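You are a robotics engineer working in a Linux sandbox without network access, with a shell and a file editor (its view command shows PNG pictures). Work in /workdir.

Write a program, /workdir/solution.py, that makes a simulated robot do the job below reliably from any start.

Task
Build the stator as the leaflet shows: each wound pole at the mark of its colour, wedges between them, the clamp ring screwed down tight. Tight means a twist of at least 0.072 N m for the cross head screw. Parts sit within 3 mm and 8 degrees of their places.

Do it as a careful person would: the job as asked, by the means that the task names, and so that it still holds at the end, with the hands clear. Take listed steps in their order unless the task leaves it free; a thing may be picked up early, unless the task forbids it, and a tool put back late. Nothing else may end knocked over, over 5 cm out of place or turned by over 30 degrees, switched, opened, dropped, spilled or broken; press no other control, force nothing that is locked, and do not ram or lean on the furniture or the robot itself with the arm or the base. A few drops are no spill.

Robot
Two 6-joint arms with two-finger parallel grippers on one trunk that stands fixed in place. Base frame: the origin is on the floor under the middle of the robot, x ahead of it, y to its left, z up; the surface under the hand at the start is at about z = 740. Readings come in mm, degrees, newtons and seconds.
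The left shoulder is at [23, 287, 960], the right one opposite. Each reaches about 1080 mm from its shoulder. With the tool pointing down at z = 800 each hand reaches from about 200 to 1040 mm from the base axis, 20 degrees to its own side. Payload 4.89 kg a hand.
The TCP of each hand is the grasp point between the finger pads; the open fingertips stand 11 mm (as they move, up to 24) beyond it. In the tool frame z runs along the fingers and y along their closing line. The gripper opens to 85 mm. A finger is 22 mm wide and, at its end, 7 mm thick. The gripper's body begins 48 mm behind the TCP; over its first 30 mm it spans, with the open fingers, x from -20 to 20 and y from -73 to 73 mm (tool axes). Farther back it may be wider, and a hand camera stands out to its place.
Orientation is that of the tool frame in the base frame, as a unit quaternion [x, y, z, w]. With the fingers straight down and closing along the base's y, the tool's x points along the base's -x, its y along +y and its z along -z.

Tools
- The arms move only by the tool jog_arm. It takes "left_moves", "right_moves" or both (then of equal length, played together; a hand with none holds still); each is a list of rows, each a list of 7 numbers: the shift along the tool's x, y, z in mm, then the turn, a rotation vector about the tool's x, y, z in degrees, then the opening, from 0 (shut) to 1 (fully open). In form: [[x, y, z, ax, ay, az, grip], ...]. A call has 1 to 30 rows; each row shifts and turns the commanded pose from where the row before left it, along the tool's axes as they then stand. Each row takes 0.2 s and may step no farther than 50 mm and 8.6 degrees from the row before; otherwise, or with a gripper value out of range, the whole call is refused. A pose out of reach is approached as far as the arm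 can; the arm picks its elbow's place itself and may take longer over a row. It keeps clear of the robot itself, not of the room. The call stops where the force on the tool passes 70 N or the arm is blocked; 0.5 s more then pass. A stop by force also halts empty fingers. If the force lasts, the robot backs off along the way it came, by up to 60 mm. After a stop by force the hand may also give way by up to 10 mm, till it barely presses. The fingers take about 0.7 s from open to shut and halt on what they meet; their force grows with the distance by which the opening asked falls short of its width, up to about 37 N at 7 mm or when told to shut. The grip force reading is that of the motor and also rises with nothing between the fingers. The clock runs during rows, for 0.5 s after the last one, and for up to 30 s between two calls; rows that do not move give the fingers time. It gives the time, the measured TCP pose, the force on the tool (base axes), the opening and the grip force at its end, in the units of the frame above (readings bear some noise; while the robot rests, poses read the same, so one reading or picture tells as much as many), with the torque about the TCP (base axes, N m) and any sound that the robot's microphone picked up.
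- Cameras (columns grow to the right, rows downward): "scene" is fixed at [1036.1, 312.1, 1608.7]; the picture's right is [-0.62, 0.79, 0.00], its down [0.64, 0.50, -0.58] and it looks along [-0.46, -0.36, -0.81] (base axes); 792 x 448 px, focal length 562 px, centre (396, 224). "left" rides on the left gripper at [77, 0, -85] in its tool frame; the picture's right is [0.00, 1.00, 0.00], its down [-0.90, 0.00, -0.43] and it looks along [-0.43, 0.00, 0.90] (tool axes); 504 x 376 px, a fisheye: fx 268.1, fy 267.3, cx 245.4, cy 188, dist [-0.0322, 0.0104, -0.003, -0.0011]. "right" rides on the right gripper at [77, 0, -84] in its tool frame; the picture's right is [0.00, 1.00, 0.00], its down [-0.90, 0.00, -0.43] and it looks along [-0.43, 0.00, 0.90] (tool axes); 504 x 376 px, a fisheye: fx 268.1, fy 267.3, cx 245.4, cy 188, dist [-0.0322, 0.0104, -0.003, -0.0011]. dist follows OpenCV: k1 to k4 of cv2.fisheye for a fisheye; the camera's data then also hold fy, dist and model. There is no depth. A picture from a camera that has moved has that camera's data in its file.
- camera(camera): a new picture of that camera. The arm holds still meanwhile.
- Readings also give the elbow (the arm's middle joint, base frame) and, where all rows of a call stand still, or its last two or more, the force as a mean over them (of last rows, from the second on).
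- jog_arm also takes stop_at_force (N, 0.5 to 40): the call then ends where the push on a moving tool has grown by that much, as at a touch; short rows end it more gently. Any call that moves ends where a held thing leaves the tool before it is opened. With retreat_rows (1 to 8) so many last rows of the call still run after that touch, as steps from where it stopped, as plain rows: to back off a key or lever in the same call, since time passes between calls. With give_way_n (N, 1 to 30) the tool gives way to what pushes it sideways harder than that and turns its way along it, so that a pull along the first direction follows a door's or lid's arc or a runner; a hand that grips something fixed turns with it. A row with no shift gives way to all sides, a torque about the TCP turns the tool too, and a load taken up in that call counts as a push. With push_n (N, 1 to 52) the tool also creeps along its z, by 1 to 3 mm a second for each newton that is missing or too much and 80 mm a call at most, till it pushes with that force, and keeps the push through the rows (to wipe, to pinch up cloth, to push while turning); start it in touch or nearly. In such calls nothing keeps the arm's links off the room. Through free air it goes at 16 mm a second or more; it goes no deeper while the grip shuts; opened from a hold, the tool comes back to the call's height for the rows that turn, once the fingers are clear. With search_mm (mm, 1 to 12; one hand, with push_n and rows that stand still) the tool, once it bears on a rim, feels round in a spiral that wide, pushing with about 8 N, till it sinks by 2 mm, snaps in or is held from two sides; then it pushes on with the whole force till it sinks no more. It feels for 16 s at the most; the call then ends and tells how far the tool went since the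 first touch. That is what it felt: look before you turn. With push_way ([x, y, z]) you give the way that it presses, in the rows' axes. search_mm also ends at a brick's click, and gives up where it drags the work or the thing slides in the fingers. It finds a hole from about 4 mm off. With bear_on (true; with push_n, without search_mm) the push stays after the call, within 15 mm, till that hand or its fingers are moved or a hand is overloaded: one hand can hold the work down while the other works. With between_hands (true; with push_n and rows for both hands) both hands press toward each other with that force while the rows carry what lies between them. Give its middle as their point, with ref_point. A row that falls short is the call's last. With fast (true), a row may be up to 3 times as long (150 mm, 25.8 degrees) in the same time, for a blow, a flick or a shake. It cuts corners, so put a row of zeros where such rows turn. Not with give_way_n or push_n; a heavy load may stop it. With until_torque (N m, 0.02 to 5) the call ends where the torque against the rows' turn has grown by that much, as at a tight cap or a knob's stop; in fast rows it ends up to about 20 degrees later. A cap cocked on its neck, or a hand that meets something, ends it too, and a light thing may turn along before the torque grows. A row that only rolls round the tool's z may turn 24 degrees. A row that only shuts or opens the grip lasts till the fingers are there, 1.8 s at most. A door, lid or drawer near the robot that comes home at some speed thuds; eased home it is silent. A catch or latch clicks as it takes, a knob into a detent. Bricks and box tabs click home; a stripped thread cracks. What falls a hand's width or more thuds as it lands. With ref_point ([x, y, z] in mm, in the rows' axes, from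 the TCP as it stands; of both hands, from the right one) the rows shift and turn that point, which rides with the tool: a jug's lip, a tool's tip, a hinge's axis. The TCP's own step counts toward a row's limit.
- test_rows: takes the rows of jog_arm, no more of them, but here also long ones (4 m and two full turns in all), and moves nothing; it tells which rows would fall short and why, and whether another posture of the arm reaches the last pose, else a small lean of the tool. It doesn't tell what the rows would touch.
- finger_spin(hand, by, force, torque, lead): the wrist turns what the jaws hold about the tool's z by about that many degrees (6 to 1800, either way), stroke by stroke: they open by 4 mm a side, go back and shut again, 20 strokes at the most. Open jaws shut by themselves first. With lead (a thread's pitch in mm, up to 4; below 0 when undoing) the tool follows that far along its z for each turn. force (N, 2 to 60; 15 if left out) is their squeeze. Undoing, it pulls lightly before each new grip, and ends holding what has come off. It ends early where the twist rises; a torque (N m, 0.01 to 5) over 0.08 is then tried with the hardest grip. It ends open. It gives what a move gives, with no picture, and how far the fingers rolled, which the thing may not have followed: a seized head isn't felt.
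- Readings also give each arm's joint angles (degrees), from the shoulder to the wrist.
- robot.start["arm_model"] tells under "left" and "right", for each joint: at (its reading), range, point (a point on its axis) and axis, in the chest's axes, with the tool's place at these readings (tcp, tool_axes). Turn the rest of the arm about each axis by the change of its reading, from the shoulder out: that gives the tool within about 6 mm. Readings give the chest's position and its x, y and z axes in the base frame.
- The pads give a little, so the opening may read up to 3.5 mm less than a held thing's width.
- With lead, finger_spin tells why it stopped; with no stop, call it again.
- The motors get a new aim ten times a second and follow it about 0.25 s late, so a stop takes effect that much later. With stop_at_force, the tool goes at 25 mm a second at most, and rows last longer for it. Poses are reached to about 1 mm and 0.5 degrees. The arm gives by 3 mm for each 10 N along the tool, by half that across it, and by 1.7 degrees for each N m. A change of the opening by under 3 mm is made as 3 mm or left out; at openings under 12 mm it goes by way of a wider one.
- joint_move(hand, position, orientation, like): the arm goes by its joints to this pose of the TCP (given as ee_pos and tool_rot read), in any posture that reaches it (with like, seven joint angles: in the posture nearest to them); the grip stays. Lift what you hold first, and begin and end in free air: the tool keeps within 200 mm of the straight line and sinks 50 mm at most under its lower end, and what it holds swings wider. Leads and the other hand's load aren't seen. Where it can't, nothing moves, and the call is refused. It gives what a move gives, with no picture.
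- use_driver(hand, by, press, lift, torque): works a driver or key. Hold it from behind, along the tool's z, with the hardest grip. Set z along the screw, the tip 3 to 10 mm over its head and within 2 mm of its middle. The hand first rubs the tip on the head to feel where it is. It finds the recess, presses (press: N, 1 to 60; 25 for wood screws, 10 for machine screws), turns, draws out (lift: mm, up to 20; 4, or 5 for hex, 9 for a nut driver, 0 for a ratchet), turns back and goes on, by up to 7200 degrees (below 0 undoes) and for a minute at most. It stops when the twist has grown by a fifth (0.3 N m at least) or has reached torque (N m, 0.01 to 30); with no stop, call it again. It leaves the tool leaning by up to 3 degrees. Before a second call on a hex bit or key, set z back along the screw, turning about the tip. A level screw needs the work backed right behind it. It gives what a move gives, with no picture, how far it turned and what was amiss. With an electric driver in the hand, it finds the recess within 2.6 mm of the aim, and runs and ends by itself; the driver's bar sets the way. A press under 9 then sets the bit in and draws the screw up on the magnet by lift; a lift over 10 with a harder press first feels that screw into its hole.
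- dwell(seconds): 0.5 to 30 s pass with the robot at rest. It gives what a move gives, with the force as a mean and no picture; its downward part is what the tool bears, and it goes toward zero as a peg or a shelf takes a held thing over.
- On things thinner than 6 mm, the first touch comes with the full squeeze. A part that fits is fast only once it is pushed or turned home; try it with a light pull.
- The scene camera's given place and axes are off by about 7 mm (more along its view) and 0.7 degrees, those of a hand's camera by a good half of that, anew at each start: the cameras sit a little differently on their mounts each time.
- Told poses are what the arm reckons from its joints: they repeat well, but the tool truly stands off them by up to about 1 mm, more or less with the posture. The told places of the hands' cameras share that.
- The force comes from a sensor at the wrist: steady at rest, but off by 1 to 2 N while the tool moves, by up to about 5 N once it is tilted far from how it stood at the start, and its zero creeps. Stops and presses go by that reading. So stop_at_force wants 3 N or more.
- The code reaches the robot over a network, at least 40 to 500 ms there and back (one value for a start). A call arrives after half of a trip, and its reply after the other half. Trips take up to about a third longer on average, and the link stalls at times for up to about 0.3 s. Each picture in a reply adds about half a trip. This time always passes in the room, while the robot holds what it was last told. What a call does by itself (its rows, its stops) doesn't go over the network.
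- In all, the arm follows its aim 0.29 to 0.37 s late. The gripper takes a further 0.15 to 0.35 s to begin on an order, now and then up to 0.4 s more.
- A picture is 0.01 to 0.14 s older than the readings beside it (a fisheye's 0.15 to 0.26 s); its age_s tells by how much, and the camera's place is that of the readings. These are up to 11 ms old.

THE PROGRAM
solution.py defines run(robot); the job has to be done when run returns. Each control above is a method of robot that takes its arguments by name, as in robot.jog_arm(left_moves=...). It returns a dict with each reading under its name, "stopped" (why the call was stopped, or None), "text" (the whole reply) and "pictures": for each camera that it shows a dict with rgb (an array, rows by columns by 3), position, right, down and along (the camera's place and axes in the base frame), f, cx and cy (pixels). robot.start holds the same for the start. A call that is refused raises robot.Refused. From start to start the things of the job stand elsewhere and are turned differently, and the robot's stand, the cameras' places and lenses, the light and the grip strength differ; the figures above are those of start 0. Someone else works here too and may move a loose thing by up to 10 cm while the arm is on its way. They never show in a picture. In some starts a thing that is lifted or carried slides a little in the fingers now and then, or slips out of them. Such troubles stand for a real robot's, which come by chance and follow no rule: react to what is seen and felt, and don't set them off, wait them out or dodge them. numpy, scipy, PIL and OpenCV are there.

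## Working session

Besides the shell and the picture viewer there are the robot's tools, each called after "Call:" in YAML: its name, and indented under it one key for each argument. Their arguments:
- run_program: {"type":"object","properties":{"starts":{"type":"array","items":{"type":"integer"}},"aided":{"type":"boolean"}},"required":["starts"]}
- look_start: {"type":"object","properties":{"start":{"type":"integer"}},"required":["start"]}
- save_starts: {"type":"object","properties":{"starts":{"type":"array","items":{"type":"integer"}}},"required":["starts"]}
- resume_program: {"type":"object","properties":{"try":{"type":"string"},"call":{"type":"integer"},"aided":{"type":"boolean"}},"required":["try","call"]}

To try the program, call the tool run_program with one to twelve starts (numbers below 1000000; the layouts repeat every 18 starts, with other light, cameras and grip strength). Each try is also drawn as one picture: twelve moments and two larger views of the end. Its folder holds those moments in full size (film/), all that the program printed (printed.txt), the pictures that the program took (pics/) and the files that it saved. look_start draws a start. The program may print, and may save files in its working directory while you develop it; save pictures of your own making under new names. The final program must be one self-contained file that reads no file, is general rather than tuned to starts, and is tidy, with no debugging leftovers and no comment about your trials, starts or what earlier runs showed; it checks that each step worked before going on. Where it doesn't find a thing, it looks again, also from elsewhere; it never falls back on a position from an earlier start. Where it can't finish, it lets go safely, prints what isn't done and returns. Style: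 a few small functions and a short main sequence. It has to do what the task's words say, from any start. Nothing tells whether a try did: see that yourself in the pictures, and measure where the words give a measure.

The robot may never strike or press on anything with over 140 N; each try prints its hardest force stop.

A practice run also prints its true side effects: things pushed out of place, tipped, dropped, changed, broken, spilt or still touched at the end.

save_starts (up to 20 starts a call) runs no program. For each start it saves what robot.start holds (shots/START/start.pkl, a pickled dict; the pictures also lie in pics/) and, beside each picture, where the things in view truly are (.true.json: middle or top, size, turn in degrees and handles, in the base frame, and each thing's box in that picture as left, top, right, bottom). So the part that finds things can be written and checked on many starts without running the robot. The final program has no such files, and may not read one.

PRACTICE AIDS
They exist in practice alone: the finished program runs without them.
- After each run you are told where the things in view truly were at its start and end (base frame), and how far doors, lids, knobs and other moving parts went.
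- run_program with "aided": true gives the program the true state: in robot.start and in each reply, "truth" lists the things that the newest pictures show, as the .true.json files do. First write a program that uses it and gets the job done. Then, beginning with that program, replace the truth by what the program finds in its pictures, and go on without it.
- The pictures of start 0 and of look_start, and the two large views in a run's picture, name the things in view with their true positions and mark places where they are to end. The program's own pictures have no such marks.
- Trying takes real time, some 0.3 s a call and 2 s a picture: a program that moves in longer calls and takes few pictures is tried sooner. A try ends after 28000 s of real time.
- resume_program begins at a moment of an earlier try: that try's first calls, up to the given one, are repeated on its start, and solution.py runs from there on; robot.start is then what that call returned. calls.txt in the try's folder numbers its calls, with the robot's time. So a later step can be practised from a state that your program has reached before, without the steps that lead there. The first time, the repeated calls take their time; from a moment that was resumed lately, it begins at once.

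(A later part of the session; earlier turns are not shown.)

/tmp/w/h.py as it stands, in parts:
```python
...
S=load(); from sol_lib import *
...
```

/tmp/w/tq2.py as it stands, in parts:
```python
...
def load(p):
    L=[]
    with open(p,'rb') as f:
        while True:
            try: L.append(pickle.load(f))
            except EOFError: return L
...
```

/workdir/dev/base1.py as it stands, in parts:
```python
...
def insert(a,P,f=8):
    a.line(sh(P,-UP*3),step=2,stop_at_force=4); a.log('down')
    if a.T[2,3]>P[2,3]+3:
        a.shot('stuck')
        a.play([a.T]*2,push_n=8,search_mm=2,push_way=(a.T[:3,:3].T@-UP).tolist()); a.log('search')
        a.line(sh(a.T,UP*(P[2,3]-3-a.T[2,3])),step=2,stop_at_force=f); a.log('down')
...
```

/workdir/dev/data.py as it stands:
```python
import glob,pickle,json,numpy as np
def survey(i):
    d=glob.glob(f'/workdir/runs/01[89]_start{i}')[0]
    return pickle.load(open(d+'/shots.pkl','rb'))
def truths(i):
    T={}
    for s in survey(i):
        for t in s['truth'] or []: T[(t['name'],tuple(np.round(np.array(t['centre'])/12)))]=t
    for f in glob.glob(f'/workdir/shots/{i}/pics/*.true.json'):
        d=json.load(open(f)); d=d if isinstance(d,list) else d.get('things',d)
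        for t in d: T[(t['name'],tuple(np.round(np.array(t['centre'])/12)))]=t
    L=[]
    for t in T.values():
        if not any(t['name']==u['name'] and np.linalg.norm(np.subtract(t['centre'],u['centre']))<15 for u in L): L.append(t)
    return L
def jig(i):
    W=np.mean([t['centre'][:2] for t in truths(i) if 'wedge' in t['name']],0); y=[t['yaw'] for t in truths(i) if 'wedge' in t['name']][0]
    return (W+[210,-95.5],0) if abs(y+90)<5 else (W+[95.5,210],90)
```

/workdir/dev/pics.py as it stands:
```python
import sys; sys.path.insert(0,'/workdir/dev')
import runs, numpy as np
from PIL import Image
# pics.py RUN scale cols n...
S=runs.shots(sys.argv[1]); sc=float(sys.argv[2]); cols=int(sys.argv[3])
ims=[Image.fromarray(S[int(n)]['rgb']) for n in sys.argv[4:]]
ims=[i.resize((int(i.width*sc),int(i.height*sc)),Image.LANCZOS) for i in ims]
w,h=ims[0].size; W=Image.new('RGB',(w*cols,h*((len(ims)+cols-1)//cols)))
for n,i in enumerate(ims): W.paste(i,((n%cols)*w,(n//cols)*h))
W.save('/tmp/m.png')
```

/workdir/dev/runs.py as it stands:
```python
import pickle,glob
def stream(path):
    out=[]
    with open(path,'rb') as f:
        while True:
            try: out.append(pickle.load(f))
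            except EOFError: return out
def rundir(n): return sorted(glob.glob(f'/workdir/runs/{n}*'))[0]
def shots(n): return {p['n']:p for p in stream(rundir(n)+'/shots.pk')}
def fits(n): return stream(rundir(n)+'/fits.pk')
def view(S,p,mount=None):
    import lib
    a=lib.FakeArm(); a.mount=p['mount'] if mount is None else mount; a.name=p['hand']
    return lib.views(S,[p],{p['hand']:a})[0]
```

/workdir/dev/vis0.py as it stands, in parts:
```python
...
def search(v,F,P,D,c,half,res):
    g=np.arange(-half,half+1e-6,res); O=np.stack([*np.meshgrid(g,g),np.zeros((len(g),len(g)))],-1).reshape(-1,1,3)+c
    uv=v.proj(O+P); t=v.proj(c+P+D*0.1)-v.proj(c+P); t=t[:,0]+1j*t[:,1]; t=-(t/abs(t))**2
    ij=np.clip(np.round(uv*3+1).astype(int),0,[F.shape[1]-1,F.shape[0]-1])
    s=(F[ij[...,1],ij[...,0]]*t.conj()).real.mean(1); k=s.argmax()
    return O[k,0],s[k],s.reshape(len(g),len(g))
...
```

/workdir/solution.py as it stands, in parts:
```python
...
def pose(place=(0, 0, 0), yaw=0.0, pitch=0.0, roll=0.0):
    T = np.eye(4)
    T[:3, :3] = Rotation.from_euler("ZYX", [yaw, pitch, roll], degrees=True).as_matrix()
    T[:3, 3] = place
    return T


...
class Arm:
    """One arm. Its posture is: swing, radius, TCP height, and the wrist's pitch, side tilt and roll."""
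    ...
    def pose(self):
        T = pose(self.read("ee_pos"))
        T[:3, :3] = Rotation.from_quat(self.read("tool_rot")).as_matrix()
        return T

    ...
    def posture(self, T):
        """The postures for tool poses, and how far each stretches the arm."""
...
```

Call:
run_program:
  starts: [8105,8106,8108,8110,8113,8114]
  aided: true

```text
start 8105: the program ran to its end; ended at 476 s after 191 calls; force stops 0; side effects: none; picture: runs/054_start8105/film.png
truly, at the start (base frame, mm): insulating disc middle [881.0, -196.0, 749.0], turned -129.0 degrees; red wound pole middle [840.0, -71.0, 768.0], turned -74.0 degrees; yellow wound pole middle [918.0, -78.0, 768.0], turned -109.0 degrees; blue wound pole middle [1020.0, -70.0, 768.0], turned -93.0 degrees; red wound pole middle [790.0, 53.0, 768.0], turned -5.0 degrees; yellow wound pole middle [905.0, 65.0, 768.0], turned -83.0 degrees; blue wound pole middle [981.0, 22.0, 768.0], turned -100.0 degrees; slot wedge middle [550.0, 6.0, 771.0], turned -90.0 degrees; slot wedge middle [500.0, 6.0, 771.0], turned -90.0 degrees; slot wedge middle [450.0, 6.0, 771.0], turned -90.0 degrees; slot wedge middle [550.0, -44.0, 771.0], turned -90.0 degrees; slot wedge middle [500.0, -44.0, 771.0], turned -90.0 degrees; slot wedge middle [450.0, -44.0, 771.0], turned -90.0 degrees; clamp ring middle [501.0, -207.0, 745.0], turned -120.0 degrees; cross head screw middle [556.0, 75.0, 753.0], turned -180.0 degrees; cross head screw middle [520.0, 75.0, 753.0], turned -180.0 degrees
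truly, at the end (base frame, mm): insulating disc middle [710.0, -115.0, 757.0], turned -126.0 degrees; red wound pole middle [422.0, -112.0, 768.0], turned -120.0 degrees; yellow wound pole middle [918.0, -78.0, 768.0], turned -109.0 degrees; blue wound pole middle [1020.0, -70.0, 768.0], turned -93.0 degrees; red wound pole middle [751.0, -115.0, 778.0], turned 0.0 degrees; yellow wound pole middle [905.0, 65.0, 768.0], turned -83.0 degrees; blue wound pole middle [981.0, 22.0, 768.0], turned -100.0 degrees; slot wedge middle [550.0, 6.0, 771.0], turned -90.0 degrees; slot wedge middle [500.0, 6.0, 771.0], turned -90.0 degrees; slot wedge middle [450.0, 6.0, 771.0], turned -90.0 degrees; slot wedge middle [550.0, -44.0, 771.0], turned -90.0 degrees; slot wedge middle [500.0, -44.0, 771.0], turned -90.0 degrees; slot wedge middle [450.0, -44.0, 771.0], turned -90.0 degrees; clamp ring middle [501.0, -207.0, 745.0], turned -120.0 degrees; cross head screw middle [556.0, 75.0, 753.0], turned -180.0 degrees; leaflet middle [703.0, -442.0, 873.0], turned -176.0 degrees
Looking again: the fingers did not get round the disc.
Looking again: the red pole slipped out of the fingers.
Looking again: the right arm has no clear way.
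Looking again: the right arm has no clear way.
Looking again: the right arm has no clear way.
Looking again: the right arm has no clear way.
Looking again: the right arm has no clear way.
Looking again: the right arm has no clear way.
Looking again: the right arm has no clear way.
Looking again: the right arm has no clear way.
Looking again: the right arm has no clear way.
Looking again: the right arm has no clear way.
Looking again: the right arm has no clear way.
Looking again: the right arm has no clear way.
Looking again: the right arm has no clear way.
Looking again: the right arm has no clear way.
Looking again: the right arm has no clear way.
Looking again: the right arm has no clear way.
Looking again: the right arm has no clear way.
Looking again: the right arm has no clear way.
Looking again: the right arm has no clear way.
Looking again: the right arm has no clear way.
Looking again: the right arm has no clear way.
Looking again: the right arm has no clear way.
Looking again: the right arm has no clear way.
Looking again: the right arm has no clear way.
Stopped, as too many tries failed. Not done: red pole (1 to put in), yellow pole (2 to put in), blue pole (2 to put in), wedge (6 to put in), clamp ring (1 to put in), screw (3 to put in), screw (3 to tighten).
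The right arm stays where it is: the right arm has no clear way.

start 8106: the program ran to its end; ended at 2058 s after 1206 calls; force stops 0; side effects: none; picture: runs/054_start8106/film.png
truly, at the start (base frame, mm): insulating disc middle [926.0, 74.0, 749.0], turned 135.0 degrees; red wound pole middle [703.0, -10.0, 768.0], turned 17.0 degrees; yellow wound pole middle [801.0, 149.0, 768.0], turned -11.0 degrees; blue wound pole middle [824.0, 250.0, 768.0], turned -1.0 degrees; red wound pole middle [792.0, 59.0, 768.0], turned 5.0 degrees; yellow wound pole middle [733.0, 69.0, 768.0], turned 56.0 degrees; blue wound pole middle [738.0, 220.0, 768.0], turned 7.0 degrees; slot wedge middle [745.0, -250.0, 771.0], turned 0.0 degrees; slot wedge middle [745.0, -300.0, 771.0], turned 0.0 degrees; slot wedge middle [745.0, -350.0, 771.0], turned 0.0 degrees; slot wedge middle [795.0, -250.0, 771.0], turned 0.0 degrees; slot wedge middle [795.0, -300.0, 771.0], turned 0.0 degrees; slot wedge middle [795.0, -350.0, 771.0], turned 0.0 degrees; clamp ring middle [942.0, -298.0, 745.0], turned -24.0 degrees
truly, at the end (base frame, mm): insulating disc middle [865.0, -90.0, 757.0], turned 135.0 degrees; red wound pole middle [865.0, -48.0, 778.0], turned 90.0 degrees; yellow wound pole middle [828.0, -68.0, 778.0], turned 150.0 degrees; blue wound pole middle [828.0, -111.0, 778.0], turned -150.0 degrees; red wound pole middle [865.0, -133.0, 778.0], turned -90.0 degrees; yellow wound pole middle [902.0, -111.0, 778.0], turned -30.0 degrees; blue wound pole middle [902.0, -69.0, 778.0], turned 31.0 degrees; slot wedge middle [842.0, -128.0, 777.0], turned -119.0 degrees; slot wedge middle [821.0, -90.0, 777.0], turned 180.0 degrees; slot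 wedge middle [909.0, -90.0, 777.0], turned 1.0 degrees; slot wedge middle [888.0, -128.0, 777.0], turned -60.0 degrees; slot wedge middle [843.0, -51.0, 777.0], turned 121.0 degrees; slot wedge middle [887.0, -53.0, 777.0], turned 60.0 degrees; clamp ring middle [861.0, -82.0, 793.0], turned 30.0 degrees; cross head screw middle [827.0, -156.0, 789.0], turned -142.0 degrees; cross head screw middle [827.0, -24.0, 789.0], turned -134.0 degrees
The stator is built and its screws are tight.

start 8108: the program ran to its end; ended at 445 s after 213 calls; force stops 0; side effects: none; picture: runs/054_start8108/film.png
truly, at the start (base frame, mm): insulating disc middle [920.0, 74.0, 749.0], turned -99.0 degrees; red wound pole middle [811.0, 83.0, 768.0], turned 4.0 degrees; yellow wound pole middle [828.0, 157.0, 768.0], turned -175.0 degrees; blue wound pole middle [867.0, 252.0, 768.0], turned -95.0 degrees; red wound pole middle [727.0, -56.0, 768.0], turned 20.0 degrees; yellow wound pole middle [765.0, 150.0, 768.0], turned 42.0 degrees; blue wound pole middle [660.0, 103.0, 768.0], turned 81.0 degrees; slot wedge middle [745.0, -250.0, 771.0], turned 0.0 degrees; slot wedge middle [745.0, -300.0, 771.0], turned 0.0 degrees; slot wedge middle [745.0, -350.0, 771.0], turned 0.0 degrees; slot wedge middle [795.0, -250.0, 771.0], turned 0.0 degrees; slot wedge middle [795.0, -300.0, 771.0], turned 0.0 degrees; slot wedge middle [795.0, -350.0, 771.0], turned 0.0 degrees; clamp ring middle [919.0, -361.0, 745.0], turned 170.0 degrees
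truly, at the end (base frame, mm): insulating disc middle [865.0, -90.0, 757.0], turned -98.0 degrees; red wound pole middle [865.0, -131.0, 778.0], turned -90.0 degrees; yellow wound pole middle [828.0, -69.0, 778.0], turned 150.0 degrees; blue wound pole middle [951.0, -39.0, 776.0], turned 26.0 degrees; red wound pole middle [865.0, -48.0, 778.0], turned 90.0 degrees; yellow wound pole middle [902.0, -111.0, 778.0], turned -29.0 degrees; blue wound pole middle [828.0, -111.0, 778.0], turned -150.0 degrees; slot wedge middle [745.0, -250.0, 771.0], turned 0.0 degrees; slot wedge middle [745.0, -300.0, 771.0], turned 0.0 degrees; slot wedge middle [745.0, -350.0, 771.0], turned 0.0 degrees; slot wedge middle [795.0, -250.0, 771.0], turned 0.0 degrees; slot wedge middle [795.0, -300.0, 771.0], turned 0.0 degrees; slot wedge middle [795.0, -350.0, 771.0], turned 0.0 degrees; clamp ring middle [919.0, -361.0, 745.0], turned 170.0 degrees; leaflet middle [1149.0, 13.0, 873.0], turned -75.0 degrees; cross screwdriver middle [927.0, 195.0, 848.0], turned -109.0 degrees
Looking again: the blue pole does not sit in its place.
Looking again: the left arm has no clear way.
Looking again: the left arm has no clear way.
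Looking again: the left arm has no clear way.
Looking again: the left arm has no clear way.
Looking again: the left arm has no clear way.
Looking again: the left arm has no clear way.
Looking again: the left arm has no clear way.
Looking again: the left arm has no clear way.
Looking again: the left arm has no clear way.
Looking again: the left arm has no clear way.
Looking again: the left arm has no clear way.
Looking again: the left arm has no clear way.
Looking again: the left arm has no clear way.
Looking again: the left arm has no clear way.
Looking again: the left arm has no clear way.
Looking again: the left arm has no clear way.
Looking again: the left arm has no clear way.
Looking again: the left arm has no clear way.
Looking again: the left arm has no clear way.
Looking again: the left arm has no clear way.
Looking again: the left arm has no clear way.
Looking again: the left arm has no clear way.
Looking again: the left arm has no clear way.
Looking again: the left arm has no clear way.
Looking again: the left arm has no clear way.
Looking again: the left arm has no clear way.
Stopped, as too many tries failed. Not done: blue pole (1 to put in), wedge (6 to put in), clamp ring (1 to put in), screw (3 to put in), screw (3 to tighten).
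The left arm stays where it is: the left arm has no clear way.

start 8110: the program ran to its end; ended at 1726 s after 920 calls; force stops 0; side effects: none; picture: runs/054_start8110/film.png
truly, at the start (base frame, mm): insulating disc middle [822.0, -206.0, 749.0], turned -178.0 degrees; red wound pole middle [695.0, 35.0, 768.0], turned -104.0 degrees; yellow wound pole middle [861.0, -85.0, 768.0], turned -84.0 degrees; blue wound pole middle [839.0, 47.0, 768.0], turned 175.0 degrees; red wound pole middle [791.0, -20.0, 768.0], turned 137.0 degrees; yellow wound pole middle [892.0, 24.0, 768.0], turned -99.0 degrees; blue wound pole middle [988.0, 36.0, 768.0], turned -122.0 degrees; slot wedge middle [500.0, 5.0, 771.0], turned -90.0 degrees; slot wedge middle [450.0, 5.0, 771.0], turned -90.0 degrees; slot wedge middle [400.0, 5.0, 771.0], turned -90.0 degrees; slot wedge middle [500.0, -45.0, 771.0], turned -90.0 degrees; slot wedge middle [450.0, -45.0, 771.0], turned -90.0 degrees; slot wedge middle [400.0, -45.0, 771.0], turned -90.0 degrees; clamp ring middle [460.0, -191.0, 745.0], turned -119.0 degrees; cross head screw middle [506.0, 75.0, 753.0], turned 180.0 degrees; cross head screw middle [470.0, 75.0, 753.0], turned 180.0 degrees
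truly, at the end (base frame, mm): insulating disc middle [660.0, -115.0, 757.0], turned -179.0 degrees; red wound pole middle [618.0, -115.0, 778.0], turned -180.0 degrees; yellow wound pole middle [639.0, -152.0, 778.0], turned -120.0 degrees; blue wound pole middle [639.0, -78.0, 778.0], turned 120.0 degrees; red wound pole middle [703.0, -115.0, 778.0], turned 0.0 degrees; yellow wound pole middle [681.0, -78.0, 778.0], turned 60.0 degrees; blue wound pole middle [681.0, -152.0, 778.0], turned -60.0 degrees; slot wedge middle [659.0, -159.0, 777.0], turned -86.0 degrees; slot wedge middle [622.0, -137.0, 777.0], turned -149.0 degrees; slot wedge middle [660.0, -71.0, 777.0], turned 90.0 degrees; slot wedge middle [698.0, -94.0, 777.0], turned 29.0 degrees; slot wedge middle [622.0, -93.0, 777.0], turned 149.0 degrees; slot wedge middle [699.0, -137.0, 777.0], turned -30.0 degrees; clamp ring middle [668.0, -111.0, 793.0], turned -60.0 degrees
The stator is built and its screws are tight.

start 8113: the program ran to its end; ended at 1782 s after 1026 calls; force stops 0; side effects: none; picture: runs/054_start8113/film.png
truly, at the start (base frame, mm): insulating disc middle [837.0, -196.0, 749.0], turned -156.0 degrees; red wound pole middle [701.0, 44.0, 768.0], turned -85.0 degrees; yellow wound pole middle [810.0, -72.0, 768.0], turned -97.0 degrees; blue wound pole middle [941.0, -73.0, 768.0], turned -70.0 degrees; red wound pole middle [693.0, 98.0, 768.0], turned -78.0 degrees; yellow wound pole middle [885.0, -78.0, 768.0], turned -79.0 degrees; blue wound pole middle [861.0, -7.0, 768.0], turned -130.0 degrees; slot wedge middle [500.0, 5.0, 771.0], turned -90.0 degrees; slot wedge middle [450.0, 5.0, 771.0], turned -90.0 degrees; slot wedge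 middle [400.0, 5.0, 771.0], turned -90.0 degrees; slot wedge middle [500.0, -45.0, 771.0], turned -90.0 degrees; slot wedge middle [450.0, -45.0, 771.0], turned -90.0 degrees; slot wedge middle [400.0, -45.0, 771.0], turned -90.0 degrees; clamp ring middle [456.0, -197.0, 745.0], turned -110.0 degrees; cross head screw middle [506.0, 75.0, 753.0], turned 180.0 degrees; cross head screw middle [470.0, 75.0, 753.0], turned 180.0 degrees
truly, at the end (base frame, mm): insulating disc middle [660.0, -115.0, 757.0], turned -155.0 degrees; red wound pole middle [619.0, -115.0, 778.0], turned 180.0 degrees; yellow wound pole middle [639.0, -152.0, 778.0], turned -120.0 degrees; blue wound pole middle [681.0, -151.0, 778.0], turned -60.0 degrees; red wound pole middle [701.0, -115.0, 778.0], turned 0.0 degrees; yellow wound pole middle [681.0, -79.0, 778.0], turned 60.0 degrees; blue wound pole middle [639.0, -78.0, 778.0], turned 120.0 degrees; slot wedge middle [622.0, -138.0, 777.0], turned -150.0 degrees; slot wedge middle [622.0, -93.0, 777.0], turned 151.0 degrees; slot wedge middle [660.0, -70.0, 777.0], turned 90.0 degrees; slot wedge middle [660.0, -159.0, 777.0], turned -89.0 degrees; slot wedge middle [698.0, -137.0, 777.0], turned -30.0 degrees; slot wedge middle [698.0, -93.0, 777.0], turned 32.0 degrees; clamp ring middle [668.0, -111.0, 793.0], turned -60.0 degrees
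Looking again: the driver slipped out of the fingers.
The stator is built and its screws are tight.

start 8114: the program ran to its end; ended at 1733 s after 946 calls; force stops 0; side effects: none; picture: runs/054_start8114/film.png
truly, at the start (base frame, mm): insulating disc middle [905.0, -214.0, 749.0], turned 87.0 degrees; red wound pole middle [792.0, -36.0, 768.0], turned -102.0 degrees; yellow wound pole middle [854.0, 13.0, 768.0], turned -100.0 degrees; blue wound pole middle [1051.0, -140.0, 768.0], turned -76.0 degrees; red wound pole middle [741.0, 56.0, 768.0], turned -94.0 degrees; yellow wound pole middle [861.0, -77.0, 768.0], turned -119.0 degrees; blue wound pole middle [995.0, 29.0, 768.0], turned -112.0 degrees; slot wedge middle [550.0, -44.0, 771.0], turned -90.0 degrees; slot wedge middle [500.0, -44.0, 771.0], turned -90.0 degrees; slot wedge middle [450.0, -44.0, 771.0], turned -90.0 degrees; slot wedge middle [550.0, -94.0, 771.0], turned -90.0 degrees; slot wedge middle [500.0, -94.0, 771.0], turned -90.0 degrees; slot wedge middle [450.0, -94.0, 771.0], turned -90.0 degrees; clamp ring middle [502.0, -243.0, 745.0], turned -128.0 degrees; cross head screw middle [556.0, 25.0, 753.0], turned -180.0 degrees; cross head screw middle [520.0, 25.0, 753.0], turned -180.0 degrees
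truly, at the end (base frame, mm): insulating disc middle [710.0, -165.0, 757.0], turned 87.0 degrees; red wound pole middle [752.0, -165.0, 778.0], turned 0.0 degrees; yellow wound pole middle [731.0, -129.0, 778.0], turned 61.0 degrees; blue wound pole middle [689.0, -128.0, 778.0], turned 120.0 degrees; red wound pole middle [668.0, -165.0, 778.0], turned -180.0 degrees; yellow wound pole middle [689.0, -202.0, 778.0], turned -120.0 degrees; blue wound pole middle [731.0, -202.0, 778.0], turned -60.0 degrees; slot wedge middle [672.0, -187.0, 777.0], turned -150.0 degrees; slot wedge middle [710.0, -120.0, 777.0], turned 90.0 degrees; slot wedge middle [748.0, -143.0, 777.0], turned 30.0 degrees; slot wedge middle [710.0, -208.0, 777.0], turned -89.0 degrees; slot wedge middle [748.0, -188.0, 777.0], turned -31.0 degrees; slot wedge middle [672.0, -142.0, 777.0], turned 151.0 degrees; clamp ring middle [710.0, -174.0, 793.0], turned 180.0 degrees; cross head screw middle [710.0, -241.0, 789.0], turned 93.0 degrees; cross head screw middle [644.0, -127.0, 789.0], turned 88.0 degrees
The stator is built and its screws are tight.
```

```bash
cd /workdir; for s in 8105 8108; do echo "=== $s"; grep -n -m3 'no clear way' runs/054_start$s/log.txt | head -1; n=$(grep -n -m1 'no clear way' runs/054_start$s/log.txt | cut -d: -f1); sed -n "$((n-45)),$((n+2))p" runs/054_start$s/log.txt | cut -c1-260; done
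```

```text
=== 8105
306:[191 476s] FAILURE the right arm has no clear way
[157 389s]   mv travel/jog r 8  [620.1, -261.8, 851.7] F [0.6, -0.1, -0.9] Mz -0.01 w 31.9  
[158 391s]   mv travel/jog r 2  [619.8, -261.6, 797.0] F [0.8, -0.7, -0.6] Mz -0.01 w 31.9  
[159 391s] FIT see_held/see_held red pole pic [37] 0.50->0.50 d [-0.0, -0.1, 0.0, -0.0, -0.0, 0.0] at [596.1, -261.6, 784.4] 44 | true red wound d[-1.6, -0.2, 0.3] yaw 64.0 tilt 90 z [770.0, 802.0]
[159 391s] FIT see_held/see_held red pole pic [37] 0.50->0.53 d [0.0, -0.0, 1.2, -0.0, -1.7, 0.0] at [596.0, -261.6, 785.0] 176 | true red wound d[-1.5, -0.2, -1.2] yaw 64.0 tilt 90 z [770.0, 802.0]
[159 391s] FIT see_held/see_held red pole pic [37] 0.50->0.54 d [-1.6, -0.0, 2.4, -0.0, 0.2, 0.0] at [594.5, -261.6, 786.9] 19 | true red wound d[-0.1, -0.2, -2.1] yaw 64.0 tilt 90 z [770.0, 802.0]
[160 392s]   mv set_in/jog r 1  [619.9, -260.5, 786.8] F [0.7, -0.6, -1.1] Mz -0.01 w 31.9  
[161 396s]   mv lower/jog r 12 {'stop_at_force': 4} [620.2, -260.3, 767.3] F [-0.1, -0.4, -0.3] Mz -0.02 w 31.9 stopped in row 12 (right hand): the force on the tool changed by as much as was asked; the commanded pose now  
[162 397s]   mv fingers/jog r 1  [620.1, -260.3, 767.2] F [-0.2, -0.4, 1.3] Mz -0.01 w 40.3  
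[163 398s]   mv release/jog r 2  [620.0, -260.3, 792.0] F [0.5, -0.4, 0.4] Mz -0.02 w 40.3  
[164 400s]   mv release/jog r 2  [619.6, -260.4, 816.6] F [0.3, -0.1, 0.2] Mz -0.03 w 40.3  
[165 401s]   mv fingers/jog r 1  [619.7, -260.4, 816.7] F [0.4, 0.0, 0.6] Mz -0.04 w 0.0  
[166 402s]   mv travel/jog r 2  [619.7, -260.1, 874.7] F [0.2, -0.9, 0.4] Mz -0.02 w 0.0  
[167 406s]   mv travel/jog r 12  [622.3, -295.9, 874.7] F [0.3, 0.4, 0.7] Mz -0.02 w 0.0  
[169 410s]   mv travel/jog r 14  [659.9, -252.1, 874.8] F [0.0, -0.3, 1.0] Mz -0.03 w 0.0  
[170 411s]   mv travel/jog r 1  [659.4, -251.3, 873.8] F [0.4, -0.6, 0.7] Mz -0.01 w 0.0  
[172 412s]   mv travel/jog r 1  [659.5, -251.2, 874.7] F [0.5, -0.1, 0.5] Mz -0.02 w 0.0  
[173 416s]   mv travel/jog r 14  [604.8, -233.0, 874.5] F [1.3, -0.2, -0.3] Mz -0.02 w 0.0  
[174 416s] FALLEN red pole pics [38, 39, 40] guess [626.0, -261.0, 754.0] 0.70 [626.2, -260.1, 754.5] head -0.0 tilt 90.0 | true red wound d[-1.2, -0.9, 0.1] yaw 0.0 tilt 90 z [740.0, 772.0] 63s
[174 416s] STATE red pole
[174 416s] PLAN red pole [597.0, -260.0, 754.0] ('right', 67, [420.0, -114.0, 740.0], [2.0, 668.0, 769.0, 35.0, 1.0, -2.0])
[174 416s] PLAN red pole [597.0, -260.0, 754.0] ('right', 67, [420.0, -114.0, 740.0], [2.0, 668.0, 769.0, 35.0, 1.0, -2.0])
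[175 448s]   mv fingers/jog r 1  [604.9, -233.1, 874.5] F [1.1, -0.4, 0.0] Mz -0.01 w 30.7  
[176 452s]   mv travel/jog r 17  [694.4, -259.2, 875.0] F [1.3, -1.2, -0.9] Mz -0.19 w 30.7  
[177 453s]   mv travel/jog r 2  [694.7, -260.7, 809.6] F [0.6, -1.0, -0.6] Mz -0.17 w 30.7  
[178 453s] FIT bring/approach red pole pic [41] 0.56->0.63 d [0.9, -0.1, 0.0, 0.0, 0.0, 0.3] at [597.7, -260.1, 754.5] 151 | true red wound d[-2.2, -0.9, 0.1] yaw 0.0 tilt 90 z [740.0, 772.0]
[178 453s] PLAN red pole [598.0, -260.0, 754.0] ('right', 67, [420.0, -114.0, 740.0], [2.0, 669.0, 769.0, 35.0, 1.0, -2.0])
[179 455s]   mv take/jog r 1  [680.7, -260.2, 789.3] F [1.4, -1.5, -0.5] Mz -0.21 w 30.7  
[180 458s]   mv take/jog r 9 {'stop_at_force': 5} [666.5, -260.1, 768.5] F [1.0, -0.6, 0.0] Mz -0.14 w 30.7  
[181 459s]   mv fingers/jog r 1  [666.7, -260.2, 768.6] F [1.1, -1.2, -0.1] Mz -0.16 w 16.1  
[182 461s]   mv take/jog r 3  [666.5, -260.2, 794.0] F [1.5, -0.6, -2.4] Mz -0.15 w 16.1  
[183 462s]   mv travel/jog r 2  [666.4, -260.2, 838.5] F [0.7, -0.8, -2.5] Mz -0.17 w 16.1  
[184 466s]   mv travel/jog r 15  [413.4, -126.5, 839.8] F [2.4, 2.5, 0.1] Mz 0.19 w 16.1  
[185 466s] FIT see_held/see_held red pole pic [42] 0.58->0.65 d [-2.8, -0.4, 0.0, -0.0, -0.0, 0.0] at [419.4, -116.6, 770.8] -120 | true red wound d[1.3, 2.9, -2.3] yaw -121.0 tilt 0 z [769.0, 826.0]
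[185 466s] FIT see_held/see_held red pole pic [42] 0.60->0.71 d [0.0, 0.0, -1.9, 0.0, 3.7, 0.0] at [418.9, -117.4, 769.1] -120 | true red wound d[0.8, 2.1, -0.6] yaw -121.0 tilt 0 z [769.0, 826.0]
[185 466s] FIT see_held/see_held red pole pic [42] 0.60->0.71 d [0.2, 0.0, -1.9, 0.0, 4.0, 0.0] at [418.8, -117.5, 769.1] -120 | true red wound d[0.8, 2.0, -0.6] yaw -121.0 tilt 0 z [769.0, 826.0]
[185 466s] NOTE seen slid red pole [3.8, 0.4, -1.7, 0.0, -3.7, -0.0]
[186 467s]   mv set_in/jog r 1  [412.2, -126.7, 829.8] F [1.5, 2.9, 0.2] Mz 0.11 w 16.1  
[187 471s]   mv lower/jog r 12 {'stop_at_force': 4} [412.4, -126.3, 813.1] F [2.2, 2.8, 0.3] Mz 0.18 w 16.1  
[188 472s]   mv fingers/jog r 1  [412.4, -126.3, 813.2] F [2.5, 2.8, 1.9] Mz 0.21 w 24.5  
[189 473s]   mv release/jog r 2  [412.6, -126.4, 838.2] F [1.9, 3.0, 2.1] Mz 0.11 w 24.5  
[190 474s]   mv release/jog r 1  [405.8, -138.3, 846.8] F [1.8, 2.5, 1.5] Mz 0.15 w 24.5  
[190 474s] STATE red pole
[190 474s] PLAN red pole [420.0, -114.0, 740.0] ('right', 0, [669.0, -114.0, 750.0], [24.0, 353.0, 810.0, 0.0, 0.0, 126.0])
[190 474s] PLAN red pole [420.0, -114.0, 740.0] ('right', 0, [669.0, -114.0, 750.0], [24.0, 353.0, 810.0, 0.0, 0.0, 126.0])
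[191 476s]   mv fingers/jog r 1  [405.8, -138.1, 846.7] F [2.0, 3.0, 1.3] Mz 0.13 w 28.5  
[191 476s] FAILURE the right arm has no clear way
[191 476s] FAILURE the right arm has no clear way
[191 476s] FAILURE the right arm has no clear way
=== 8108
296:[213 445s] FAILURE the left arm has no clear way
[182 345s]   mv travel/jog r 18  [350.5, -400.7, 1149.6] F [0.0, 0.0, 0.0] Mz 0.01 w 0.0  
[183 347s]   mv fingers/jog l 1  [352.4, 403.4, 1147.3] F [-0.2, 0.6, -0.5] Mz -0.03 w 30.7  
[184 350s]   mv travel/jog l 15  [875.2, 295.4, 929.2] F [2.7, 0.0, 0.3] Mz -0.27 w 30.7  
[185 352s]   mv travel/jog l 2  [875.1, 295.7, 847.8] F [1.9, 0.0, 1.3] Mz -0.19 w 30.7  
[186 352s] FIT bring/approach blue pole pic [25] 0.39->0.53 d [1.6, 3.3, -0.0, 0.0, 0.0, 7.7] at [867.6, 253.6, 740.0] -94 | true blue woun d[-0.5, -0.2, -1.5] yaw -95.0 tilt 0 z [740.0, 797.0]
[186 352s] PLAN blue pole [868.0, 254.0, 740.0] ('left', 57, [901.0, -69.0, 750.0], [10.0, 711.0, 811.0, 14.0, -43.0, -110.0])
[187 354s]   mv take/jog l 1  [869.9, 282.9, 827.9] F [1.8, 0.2, 1.4] Mz -0.2 w 30.7  
[188 356s]   mv take/jog l 9 {'stop_at_force': 5} [867.3, 265.4, 811.3] F [2.5, -0.3, 1.5] Mz -0.26 w 30.7  
[189 357s]   mv settle/jog l 1  [868.6, 264.4, 811.3] F [2.2, -0.3, 1.2] Mz -0.24 w 30.7  
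[190 359s]   mv fingers/jog l 1  [868.5, 264.4, 811.3] F [2.1, -0.5, 1.4] Mz -0.26 w 16.1  
[191 360s]   mv take/jog l 3  [868.3, 264.4, 835.6] F [2.2, -1.0, -0.5] Mz -0.25 w 16.1  
[192 361s]   mv travel/jog l 3  [774.8, 247.8, 891.7] F [1.8, 0.2, -0.8] Mz -0.19 w 16.1  
[193 366s]   mv travel/jog l 22  [739.1, 20.4, 891.9] F [0.1, 0.3, -2.5] Mz -0.04 w 16.1  
[194 368s]   mv travel/jog l 5  [891.3, -75.2, 891.6] F [-0.5, 0.3, -2.8] Mz -0.07 w 16.1  
[195 368s] FIT see_held/see_held blue pole pic [26] 0.31->0.49 d [-1.9, 0.7, -0.0, 0.0, -0.0, -0.0] at [898.4, -70.3, 820.3] 30 | true blue woun d[2.3, 0.5, -1.7] yaw 29.0 tilt 1 z [820.0, 877.0]
[195 368s] FIT see_held/see_held blue pole pic [26] 0.38->0.49 d [0.0, 0.0, -2.1, 0.0, 7.3, -0.0] at [893.7, -73.0, 819.0] 30 | true blue woun d[3.8, 1.4, -0.0] yaw 29.0 tilt 1 z [820.0, 877.0]
[195 368s] FIT see_held/see_held blue pole pic [26] 0.38->0.51 d [-2.4, 0.0, -0.0, -0.0, -1.6, -0.0] at [899.3, -69.8, 820.2] 30 | true blue woun d[2.1, 0.4, -1.7] yaw 29.0 tilt 1 z [820.0, 877.0]
[195 368s] FIT set_in/seeming_shift jig pic [26] 0.55->0.60 d [-0.3, -0.6, 0.0, 0.0, 0.0, -0.0] at [865.1, -90.4, 740.0] 90 | true insulatin d[-0.1, 0.4, -11.0] yaw -98.0 tilt 0 z [748.0, 766.0]
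[196 369s]   mv set_in/jog l 2  [893.0, -74.4, 865.0] F [-0.4, 0.1, -2.2] Mz -0.05 w 16.1  
[197 371s]   mv lower/jog l 24 {'stop_at_force': 4} [893.5, -74.4, 859.0] F [-0.5, -0.1, -0.5] Mz -0.09 w 16.1 stopped in row 6 (left hand): the force on the tool changed by as much as was asked; the commanded pose now li 
[198 388s] SLID blue pole feel_down/jog tool [-4.0, 0.5, 1.2] base [2.9, 2.3, 2.0] tilt 1 -> 10 at [906.0, -68.0, 816.0] w 16.1
[198 388s]   mv feel_down/jog l 3 {'push_n': 10, 'search_mm': 3} [892.0, -76.6, 856.5] F [-3.2, 1.4, 3.9] Mz 0.0 w 16.1  {'the left tool went since the first touch': [-1.2, -2.3, -2.4]}
[199 406s] SLID blue pole feel_down/jog tool [-2.3, 0.7, 0.9] base [1.5, 1.8, 1.0] tilt 10 -> 17 at [907.0, -68.0, 817.0] w 16.1
[199 406s]   mv feel_down/jog l 3 {'push_n': 10, 'search_mm': 3} [891.5, -78.8, 856.4] F [-2.2, 4.5, 4.5] Mz 0.06 w 16.1  {'the left tool went since the first touch': [-0.7, -2.0, -0.1]}
[200 407s]   mv set_in/jog l 4  [891.8, -79.4, 886.9] F [-0.5, 0.3, -3.1] Mz -0.08 w 16.1  
[201 407s] FIT see_held/see_held blue pole pic [27] 0.23->0.26 d [1.9, 1.6, 0.0, 0.0, -0.0, 0.0] at [900.2, -71.5, 815.7] 31 | true blue woun d[6.7, 0.9, 2.8] yaw 31.0 tilt 16 z [816.0, 880.0]
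[201 407s] FIT see_held/see_held blue pole pic [27] 0.23->0.34 d [0.0, -0.0, -0.4, 0.0, 7.5, -0.0] at [892.1, -76.3, 816.2] 31 | true blue woun d[11.6, 3.8, 2.7] yaw 31.0 tilt 16 z [816.0, 880.0]
[201 407s] FIT see_held/see_held blue pole pic [27] 0.23->0.33 d [-0.2, -0.0, -0.4, -0.0, 7.4, -0.0] at [892.0, -76.4, 816.2] 31 | true blue woun d[11.7, 3.9, 2.6] yaw 31.0 tilt 16 z [816.0, 880.0]
[201 407s] NOTE seen slid blue pole [-7.5, 1.6, 0.6, -0.0, 7.5, -0.0]
[201 407s] FIT set_in/seeming_shift jig pic [27] 0.47->0.61 d [-0.8, 0.9, 0.0, 0.0, 0.0, -0.0] at [864.6, -88.8, 740.0] 90 | true insulatin d[0.4, -1.2, -11.0] yaw -98.0 tilt 0 z [748.0, 766.0]
[202 408s]   mv set_in/jog l 1  [892.2, -76.1, 865.4] F [-0.5, 0.1, -2.1] Mz -0.05 w 16.1  
[203 409s]   mv settle/jog l 1  [892.2, -75.9, 863.3] F [-0.3, -0.3, -2.3] Mz -0.04 w 16.1  
[204 411s]   mv lower/jog l 24 {'stop_at_force': 4} [892.6, -75.9, 854.4] F [-0.2, 0.4, 0.0] Mz -0.05 w 16.1 stopped in row 8 (left hand): the force on the tool changed by as much as was asked; the commanded pose now li 
[205 424s] SLID blue pole feel_down/jog tool [-5.3, -1.0, 0.7] base [3.7, 1.0, 3.8] tilt 17 -> 36 at [920.0, -62.0, 814.0] w 16.1
[205 424s]   mv feel_down/jog l 3 {'push_n': 10, 'search_mm': 3} [896.2, -75.7, 846.9] F [-0.3, -0.4, 0.5] Mz 0.0 w 16.1 stopped in row 3 (left hand): it sank and bears again, or is held from two sides; the commanded pose is now th {'the left tool went since t
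[206 435s] SLID blue pole feel_down/jog tool [-6.0, 0.2, 0.6] base [2.9, 1.7, 5.0] tilt 36 -> 60 at [937.0, -49.0, 797.0] w 16.1
[206 435s]   mv feel_down/jog l 3 {'push_n': 10, 'search_mm': 3} [906.2, -66.2, 820.7] F [-0.3, -0.4, 0.5] Mz 0.02 w 16.1 stopped in row 3 (left hand): it sank and bears again, or is held from two sides; the commanded pose is now th {'the left tool went since 
[207 437s]   mv fingers/jog l 1  [906.2, -66.3, 820.7] F [-0.6, -1.0, -1.3] Mz 0.04 w 24.5  
[208 438s]   mv release/jog l 2  [906.3, -66.5, 845.3] F [0.2, -0.3, -1.1] Mz -0.01 w 24.5  
[209 439s]   mv release/jog l 2  [887.1, -76.8, 857.6] F [-0.2, -0.3, -1.3] Mz -0.02 w 24.5  
[210 440s]   mv fingers/jog l 1  [887.1, -76.8, 857.6] F [-0.1, -0.1, -1.3] Mz -0.03 w 0.0  
[211 441s]   mv press_home/jog l 6  [942.8, -45.7, 864.0] F [0.2, 0.1, -0.8] Mz -0.04 w 0.0  
[212 444s]   mv lower/jog l 10 {'stop_at_force': 4} [941.2, -45.3, 845.2] F [-0.4, -0.2, -0.7] Mz -0.04 w 0.0  
[213 445s]   mv press_home/jog l 4  [942.4, -44.0, 844.8] F [-0.8, 0.0, -0.3] Mz -0.08 w 0.0  
[213 445s] FAILURE the blue pole does not sit in its place
[213 445s] FAILURE the left arm has no clear way
[213 445s] FAILURE the left arm has no clear way
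[213 445s] FAILURE the left arm has no clear way
```

View /workdir/runs/054_start8108/film.png

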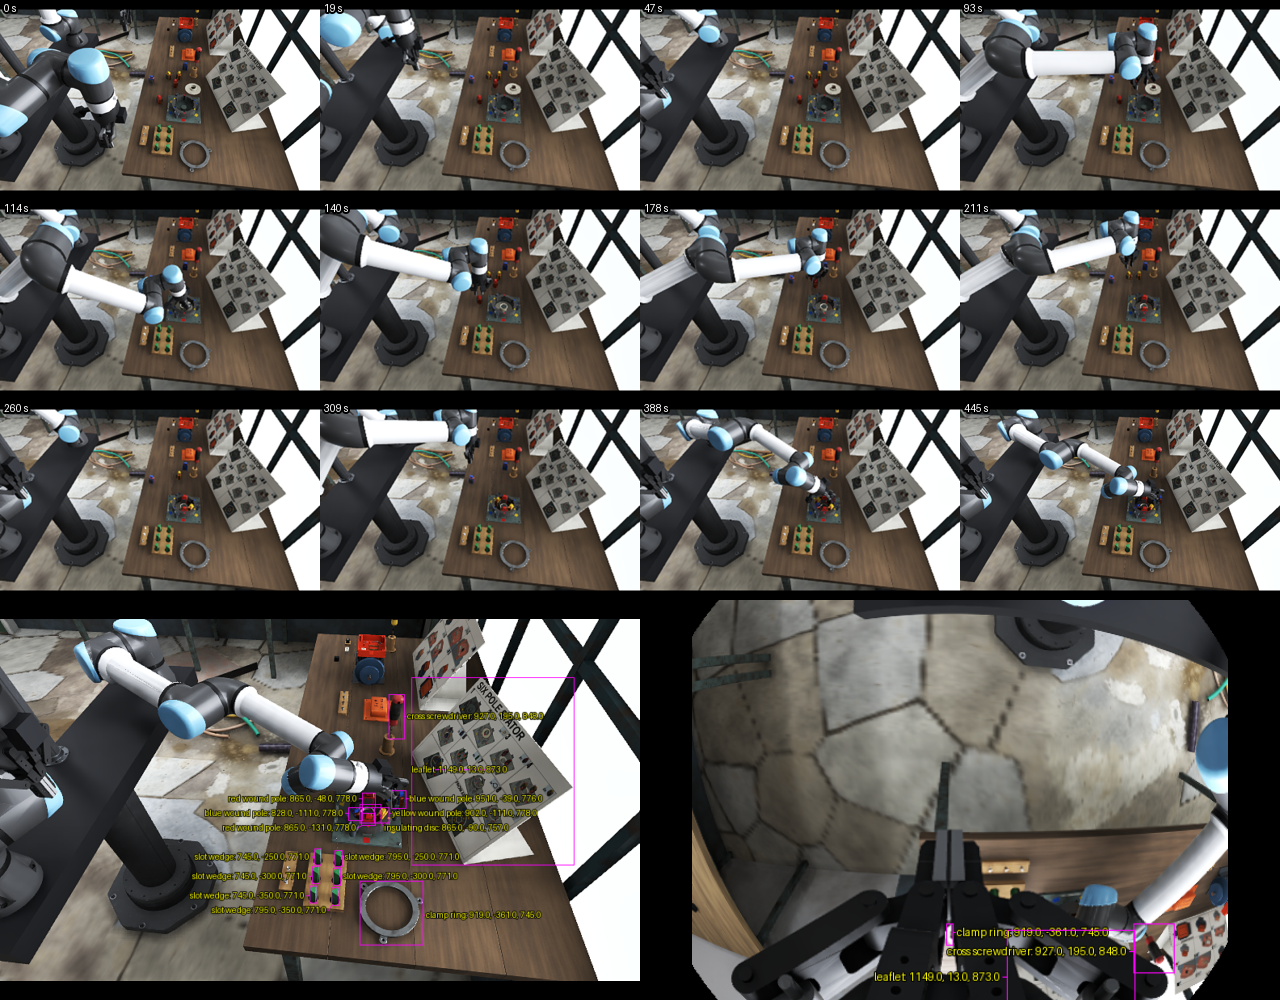

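```bash
cd /workdir; cat /tmp/w/h.py; cat > /tmp/w/rt.py <<'E'
import sys, pickle, numpy as np
sys.path.insert(0,'/workdir'); sys.path.insert(0,'/tmp/w')
import solution as S
def loadall(p):
    L=[]
    with open(p,'rb') as f:
        while True:
            try: L.append(pickle.load(f))
            except EOFError: return L
for run,n in (('054_start8105','right'),('054_start8108','left')):
    m=loadall(f'/workdir/runs/{run}/moves.pk')[-1]
    class R: start=m['r']
    a=S.Arm(R,n); p,s=a.posture(a.pose); print(np.round(p,1),round(s,1),-a.pose[2,2], m['r'][n+'_joint angles'])
E
OMP_NUM_THREADS=1 python3 /tmp/w/rt.py
cat > /tmp/w/st.py <<'E'
import glob,re,collections,sys
rows=[]
for f in sorted(glob.glob('/workdir/runs/0*/log.txt')):
    if int(f.split('/')[-2][:3])<30: continue
    plan=None; cur=None
    for l in open(f):
        if ' PLAN ' in l:
            m=re.search(r"PLAN (\w+ pole) .*\('(\w+)', ([\d.]+), \[([-\d.]+), ([-\d.]+), ([-\d.]+)\], \[(.*)\]",l); plan=m.groups() if m else None
        elif 'mv take/jog' in l and plan and float(plan[5])>745 and cur is None:
            cur=dict(run=f.split('/')[-2],cost=float(plan[2]),goal=plan[3:5],feel=0,slid=[],sees=0)
        elif cur is not None:
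            if 'mv feel_down' in l: cur['feel']+=1
            if 'SLID' in l and 'feel_down' in l: cur['slid'].append(re.search(r'tilt (\d+ -> \d+)',l).group(1))
            if 'seeming_shift' in l: cur['sees']+=1
            if 'SEAT' in l or 'FAILURE' in l or 'STATE' in l: rows.append(cur); cur=None; plan=None
c=collections.defaultdict(list)
for r in rows: c[r['cost']].append(r)
for k in sorted(c): print(k,len(c[k]),'felt',sum(r['feel']>0 for r in c[k]),'again',sum(r['sees']>1 for r in c[k]),[(r['run'],r['slid']) for r in c[k] if r['slid']])
E
python3 /tmp/w/st.py
```

```text
import sys,glob,pickle,time; sys.path.insert(0,'/workdir/dev')
from lib import *
S=load(); from sol_lib import *
import runs
def state(run,call=None):
    fs=sorted(glob.glob(runs.rundir(run)+'/state*.pkl'),key=lambda f:int(f.split('state')[-1][:-4]))
    if call is not None: fs=[f for f in fs if int(f.split('state')[-1][:-4])<=call] or fs[:1]
    return pickle.load(open(fs[-1],'rb'))
def bench_of(run,call=None):
    st=state(run,call); K={k.name:k for k in (*PARTS,JIG,DRIVER,LEAFLET,STAND,FENCE)}
    b=Bench(FakeRobot()); b.jig=st['jig']; b.fixed,b.loose=([Thing(K[n],T) for n,T in st[k]] for k in ('fixed','loose'))
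    b.chart=Chart([]); b.chart.layers=st['layers']; b.driver=[t for t in b.fixed if t.kind is DRIVER][0]; b.stand=[t for t in b.fixed if t.kind is STAND][0]
    for a,(m,o),g in zip(b.arms,st['arms'],st['gains']): a.mount,a.gains=m,g
    b.holders=[Thing(HOLDERS[WEDGE if w else SCREW],T) for w,T in st.get('holders',[])]
    return b
def getviews(run,b,ns,cache={}):
    if run not in cache: cache.clear(); cache[run]=runs.shots(run)
    return bviews(S,b,[cache[run][n] for n in ns])
def boxmid(shape,T): return apply(T,(shape.points.min(0)+shape.points.max(0))/2)
def tiltof(T): return round(float(np.degrees(np.arccos(np.clip(T[2,2],-1,1)))),1)
def headof(T): return round(float(np.degrees(np.arctan2(T[1,2],T[0,2]))),1)
[ -7.5 142.9 846.7 -31.8  52.1  51.9] 148.3 0.5217639300560184 [-7.5, 38.3, 0.0, 159.7, 229.7, 37.9, -52.0]
[-30.5 814.4 844.8 -42.7  48.9  38.2] 817.0 0.48350928562071294 [30.5, 93.9, 0.0, 1.4, 138.1, 138.8, 38.2]
0.0 186 felt 53 again 0 []
12.0 1 felt 0 again 0 []
15.0 41 felt 9 again 0 []
27.0 8 felt 3 again 0 []
30.0 36 felt 9 again 0 []
45.0 1 felt 1 again 0 []
57.0 1 felt 1 again 1 [('054_start8108', ['1 -> 10', '10 -> 17', '17 -> 36', '36 -> 60'])]
60.0 3 felt 0 again 0 []
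```

```bash
cd /workdir/dev; cat lib.py runs.py | head -80; python3 pics.py 054_start8108 1.3 2 26 27
```

```text
import glob,sys,types,time
sys.path.insert(0,'/workdir/dev')
from data import survey,truths,jig as truejig
from geo import save,tile
def load(upto='99'):
    src=''.join(open(f).read() for f in sorted(glob.glob('/workdir/dev/src/*.py')) if f.split('/')[-1][:2]<=upto)
    open('/tmp/sol_lib.py','w').write(src)
    sys.path.insert(0,'/tmp'); import sol_lib; return sol_lib
class FakeArm:
    def __init__(s):
        import numpy as np; s.mount=np.eye(4)
def views(S,shots,arms=None):
    arms=arms or {'left':FakeArm(),'right':FakeArm()}; out=[]
    for p in shots:
        if 'T' not in p:
            import numpy as np
            R=np.array([p['right'],p['down'],p['along']]).T@np.array([[0,1,0],[-.903,0,-.43],[-.43,0,.903]]); T=np.eye(4); T[:3,:3]=R; T[:3,3]=p['position']-R@[77,0,-84.5]; p['T']=T; p['width']=85
        a=arms[p['hand']]; a.pose=p['T']; a.width=p['width']; v=S.View(p,a); v.rgb=p['rgb']; v.p=p; out.append(v)
    return out
def overlay(S,v,shape,T,half=40,sc=4,text=''):
    import numpy as np,cv2
    rate=v.scorer(shape,T); cl={n:c.cell_contents for n,c in zip(rate.__code__.co_freevars,rate.__closure__)}
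    c=v.pixels(shape.edges[:,:3].mean(0),T); c=np.round(c)
    M=np.array([[sc,0,-(c[0]-half)*sc],[0,sc,-(c[1]-half)*sc]],float)
    im=cv2.warpAffine(v.rgb,M,(2*half*sc,2*half*sc),flags=cv2.INTER_CUBIC)
    im=np.clip(im*(100/np.median(v.rgb[:200])),0,255).astype(np.uint8)
    for u in v.pixels(cl['edges'][:,:3],T): cv2.circle(im,tuple(np.round(M@[*u,1]).astype(int).tolist()),1,(0,255,255),-1)
    cv2.putText(im,text,(3,14),0,0.5,(255,255,255)); return im

class FakeRobot:
    def __init__(s):
        s.start={'left_ee_pos':[350,400,1150],'right_ee_pos':[350,-400,1150],'left_tool_rot':[0,1,0,0],'right_tool_rot':[0,1,0,0],'left_gripper_width':0,'right_gripper_width':0}
def setpose(a,T,w=None):
    from scipy.spatial.transform import Rotation
    a.reading=dict(a.reading); a.reading[a.name+'_ee_pos']=T[:3,3].tolist(); a.reading[a.name+'_tool_rot']=Rotation.from_matrix(T[:3,:3]).as_quat().tolist()
    if w is not None: a.reading[a.name+'_gripper_width']=w
def bviews(S,bench,shots):
    out=[]
    for p in shots:
        a=[a for a in bench.arms if a.name==p['hand']][0]; keep=a.reading; setpose(a,p['T'],p['width']); v=S.View(p,a); v.rgb=p['rgb']; v.p=p; out.append(v); a.reading=keep
    return out
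def yawof(T):
    import numpy as np; return round(float(np.degrees(np.arctan2(T[1,0],T[0,0]))),1)
import pickle,glob
def stream(path):
    out=[]
    with open(path,'rb') as f:
        while True:
            try: out.append(pickle.load(f))
            except EOFError: return out
def rundir(n): return sorted(glob.glob(f'/workdir/runs/{n}*'))[0]
def shots(n): return {p['n']:p for p in stream(rundir(n)+'/shots.pk')}
def fits(n): return stream(rundir(n)+'/fits.pk')
def view(S,p,mount=None):
    import lib
    a=lib.FakeArm(); a.mount=p['mount'] if mount is None else mount; a.name=p['hand']
    return lib.views(S,[p],{p['hand']:a})[0]
```

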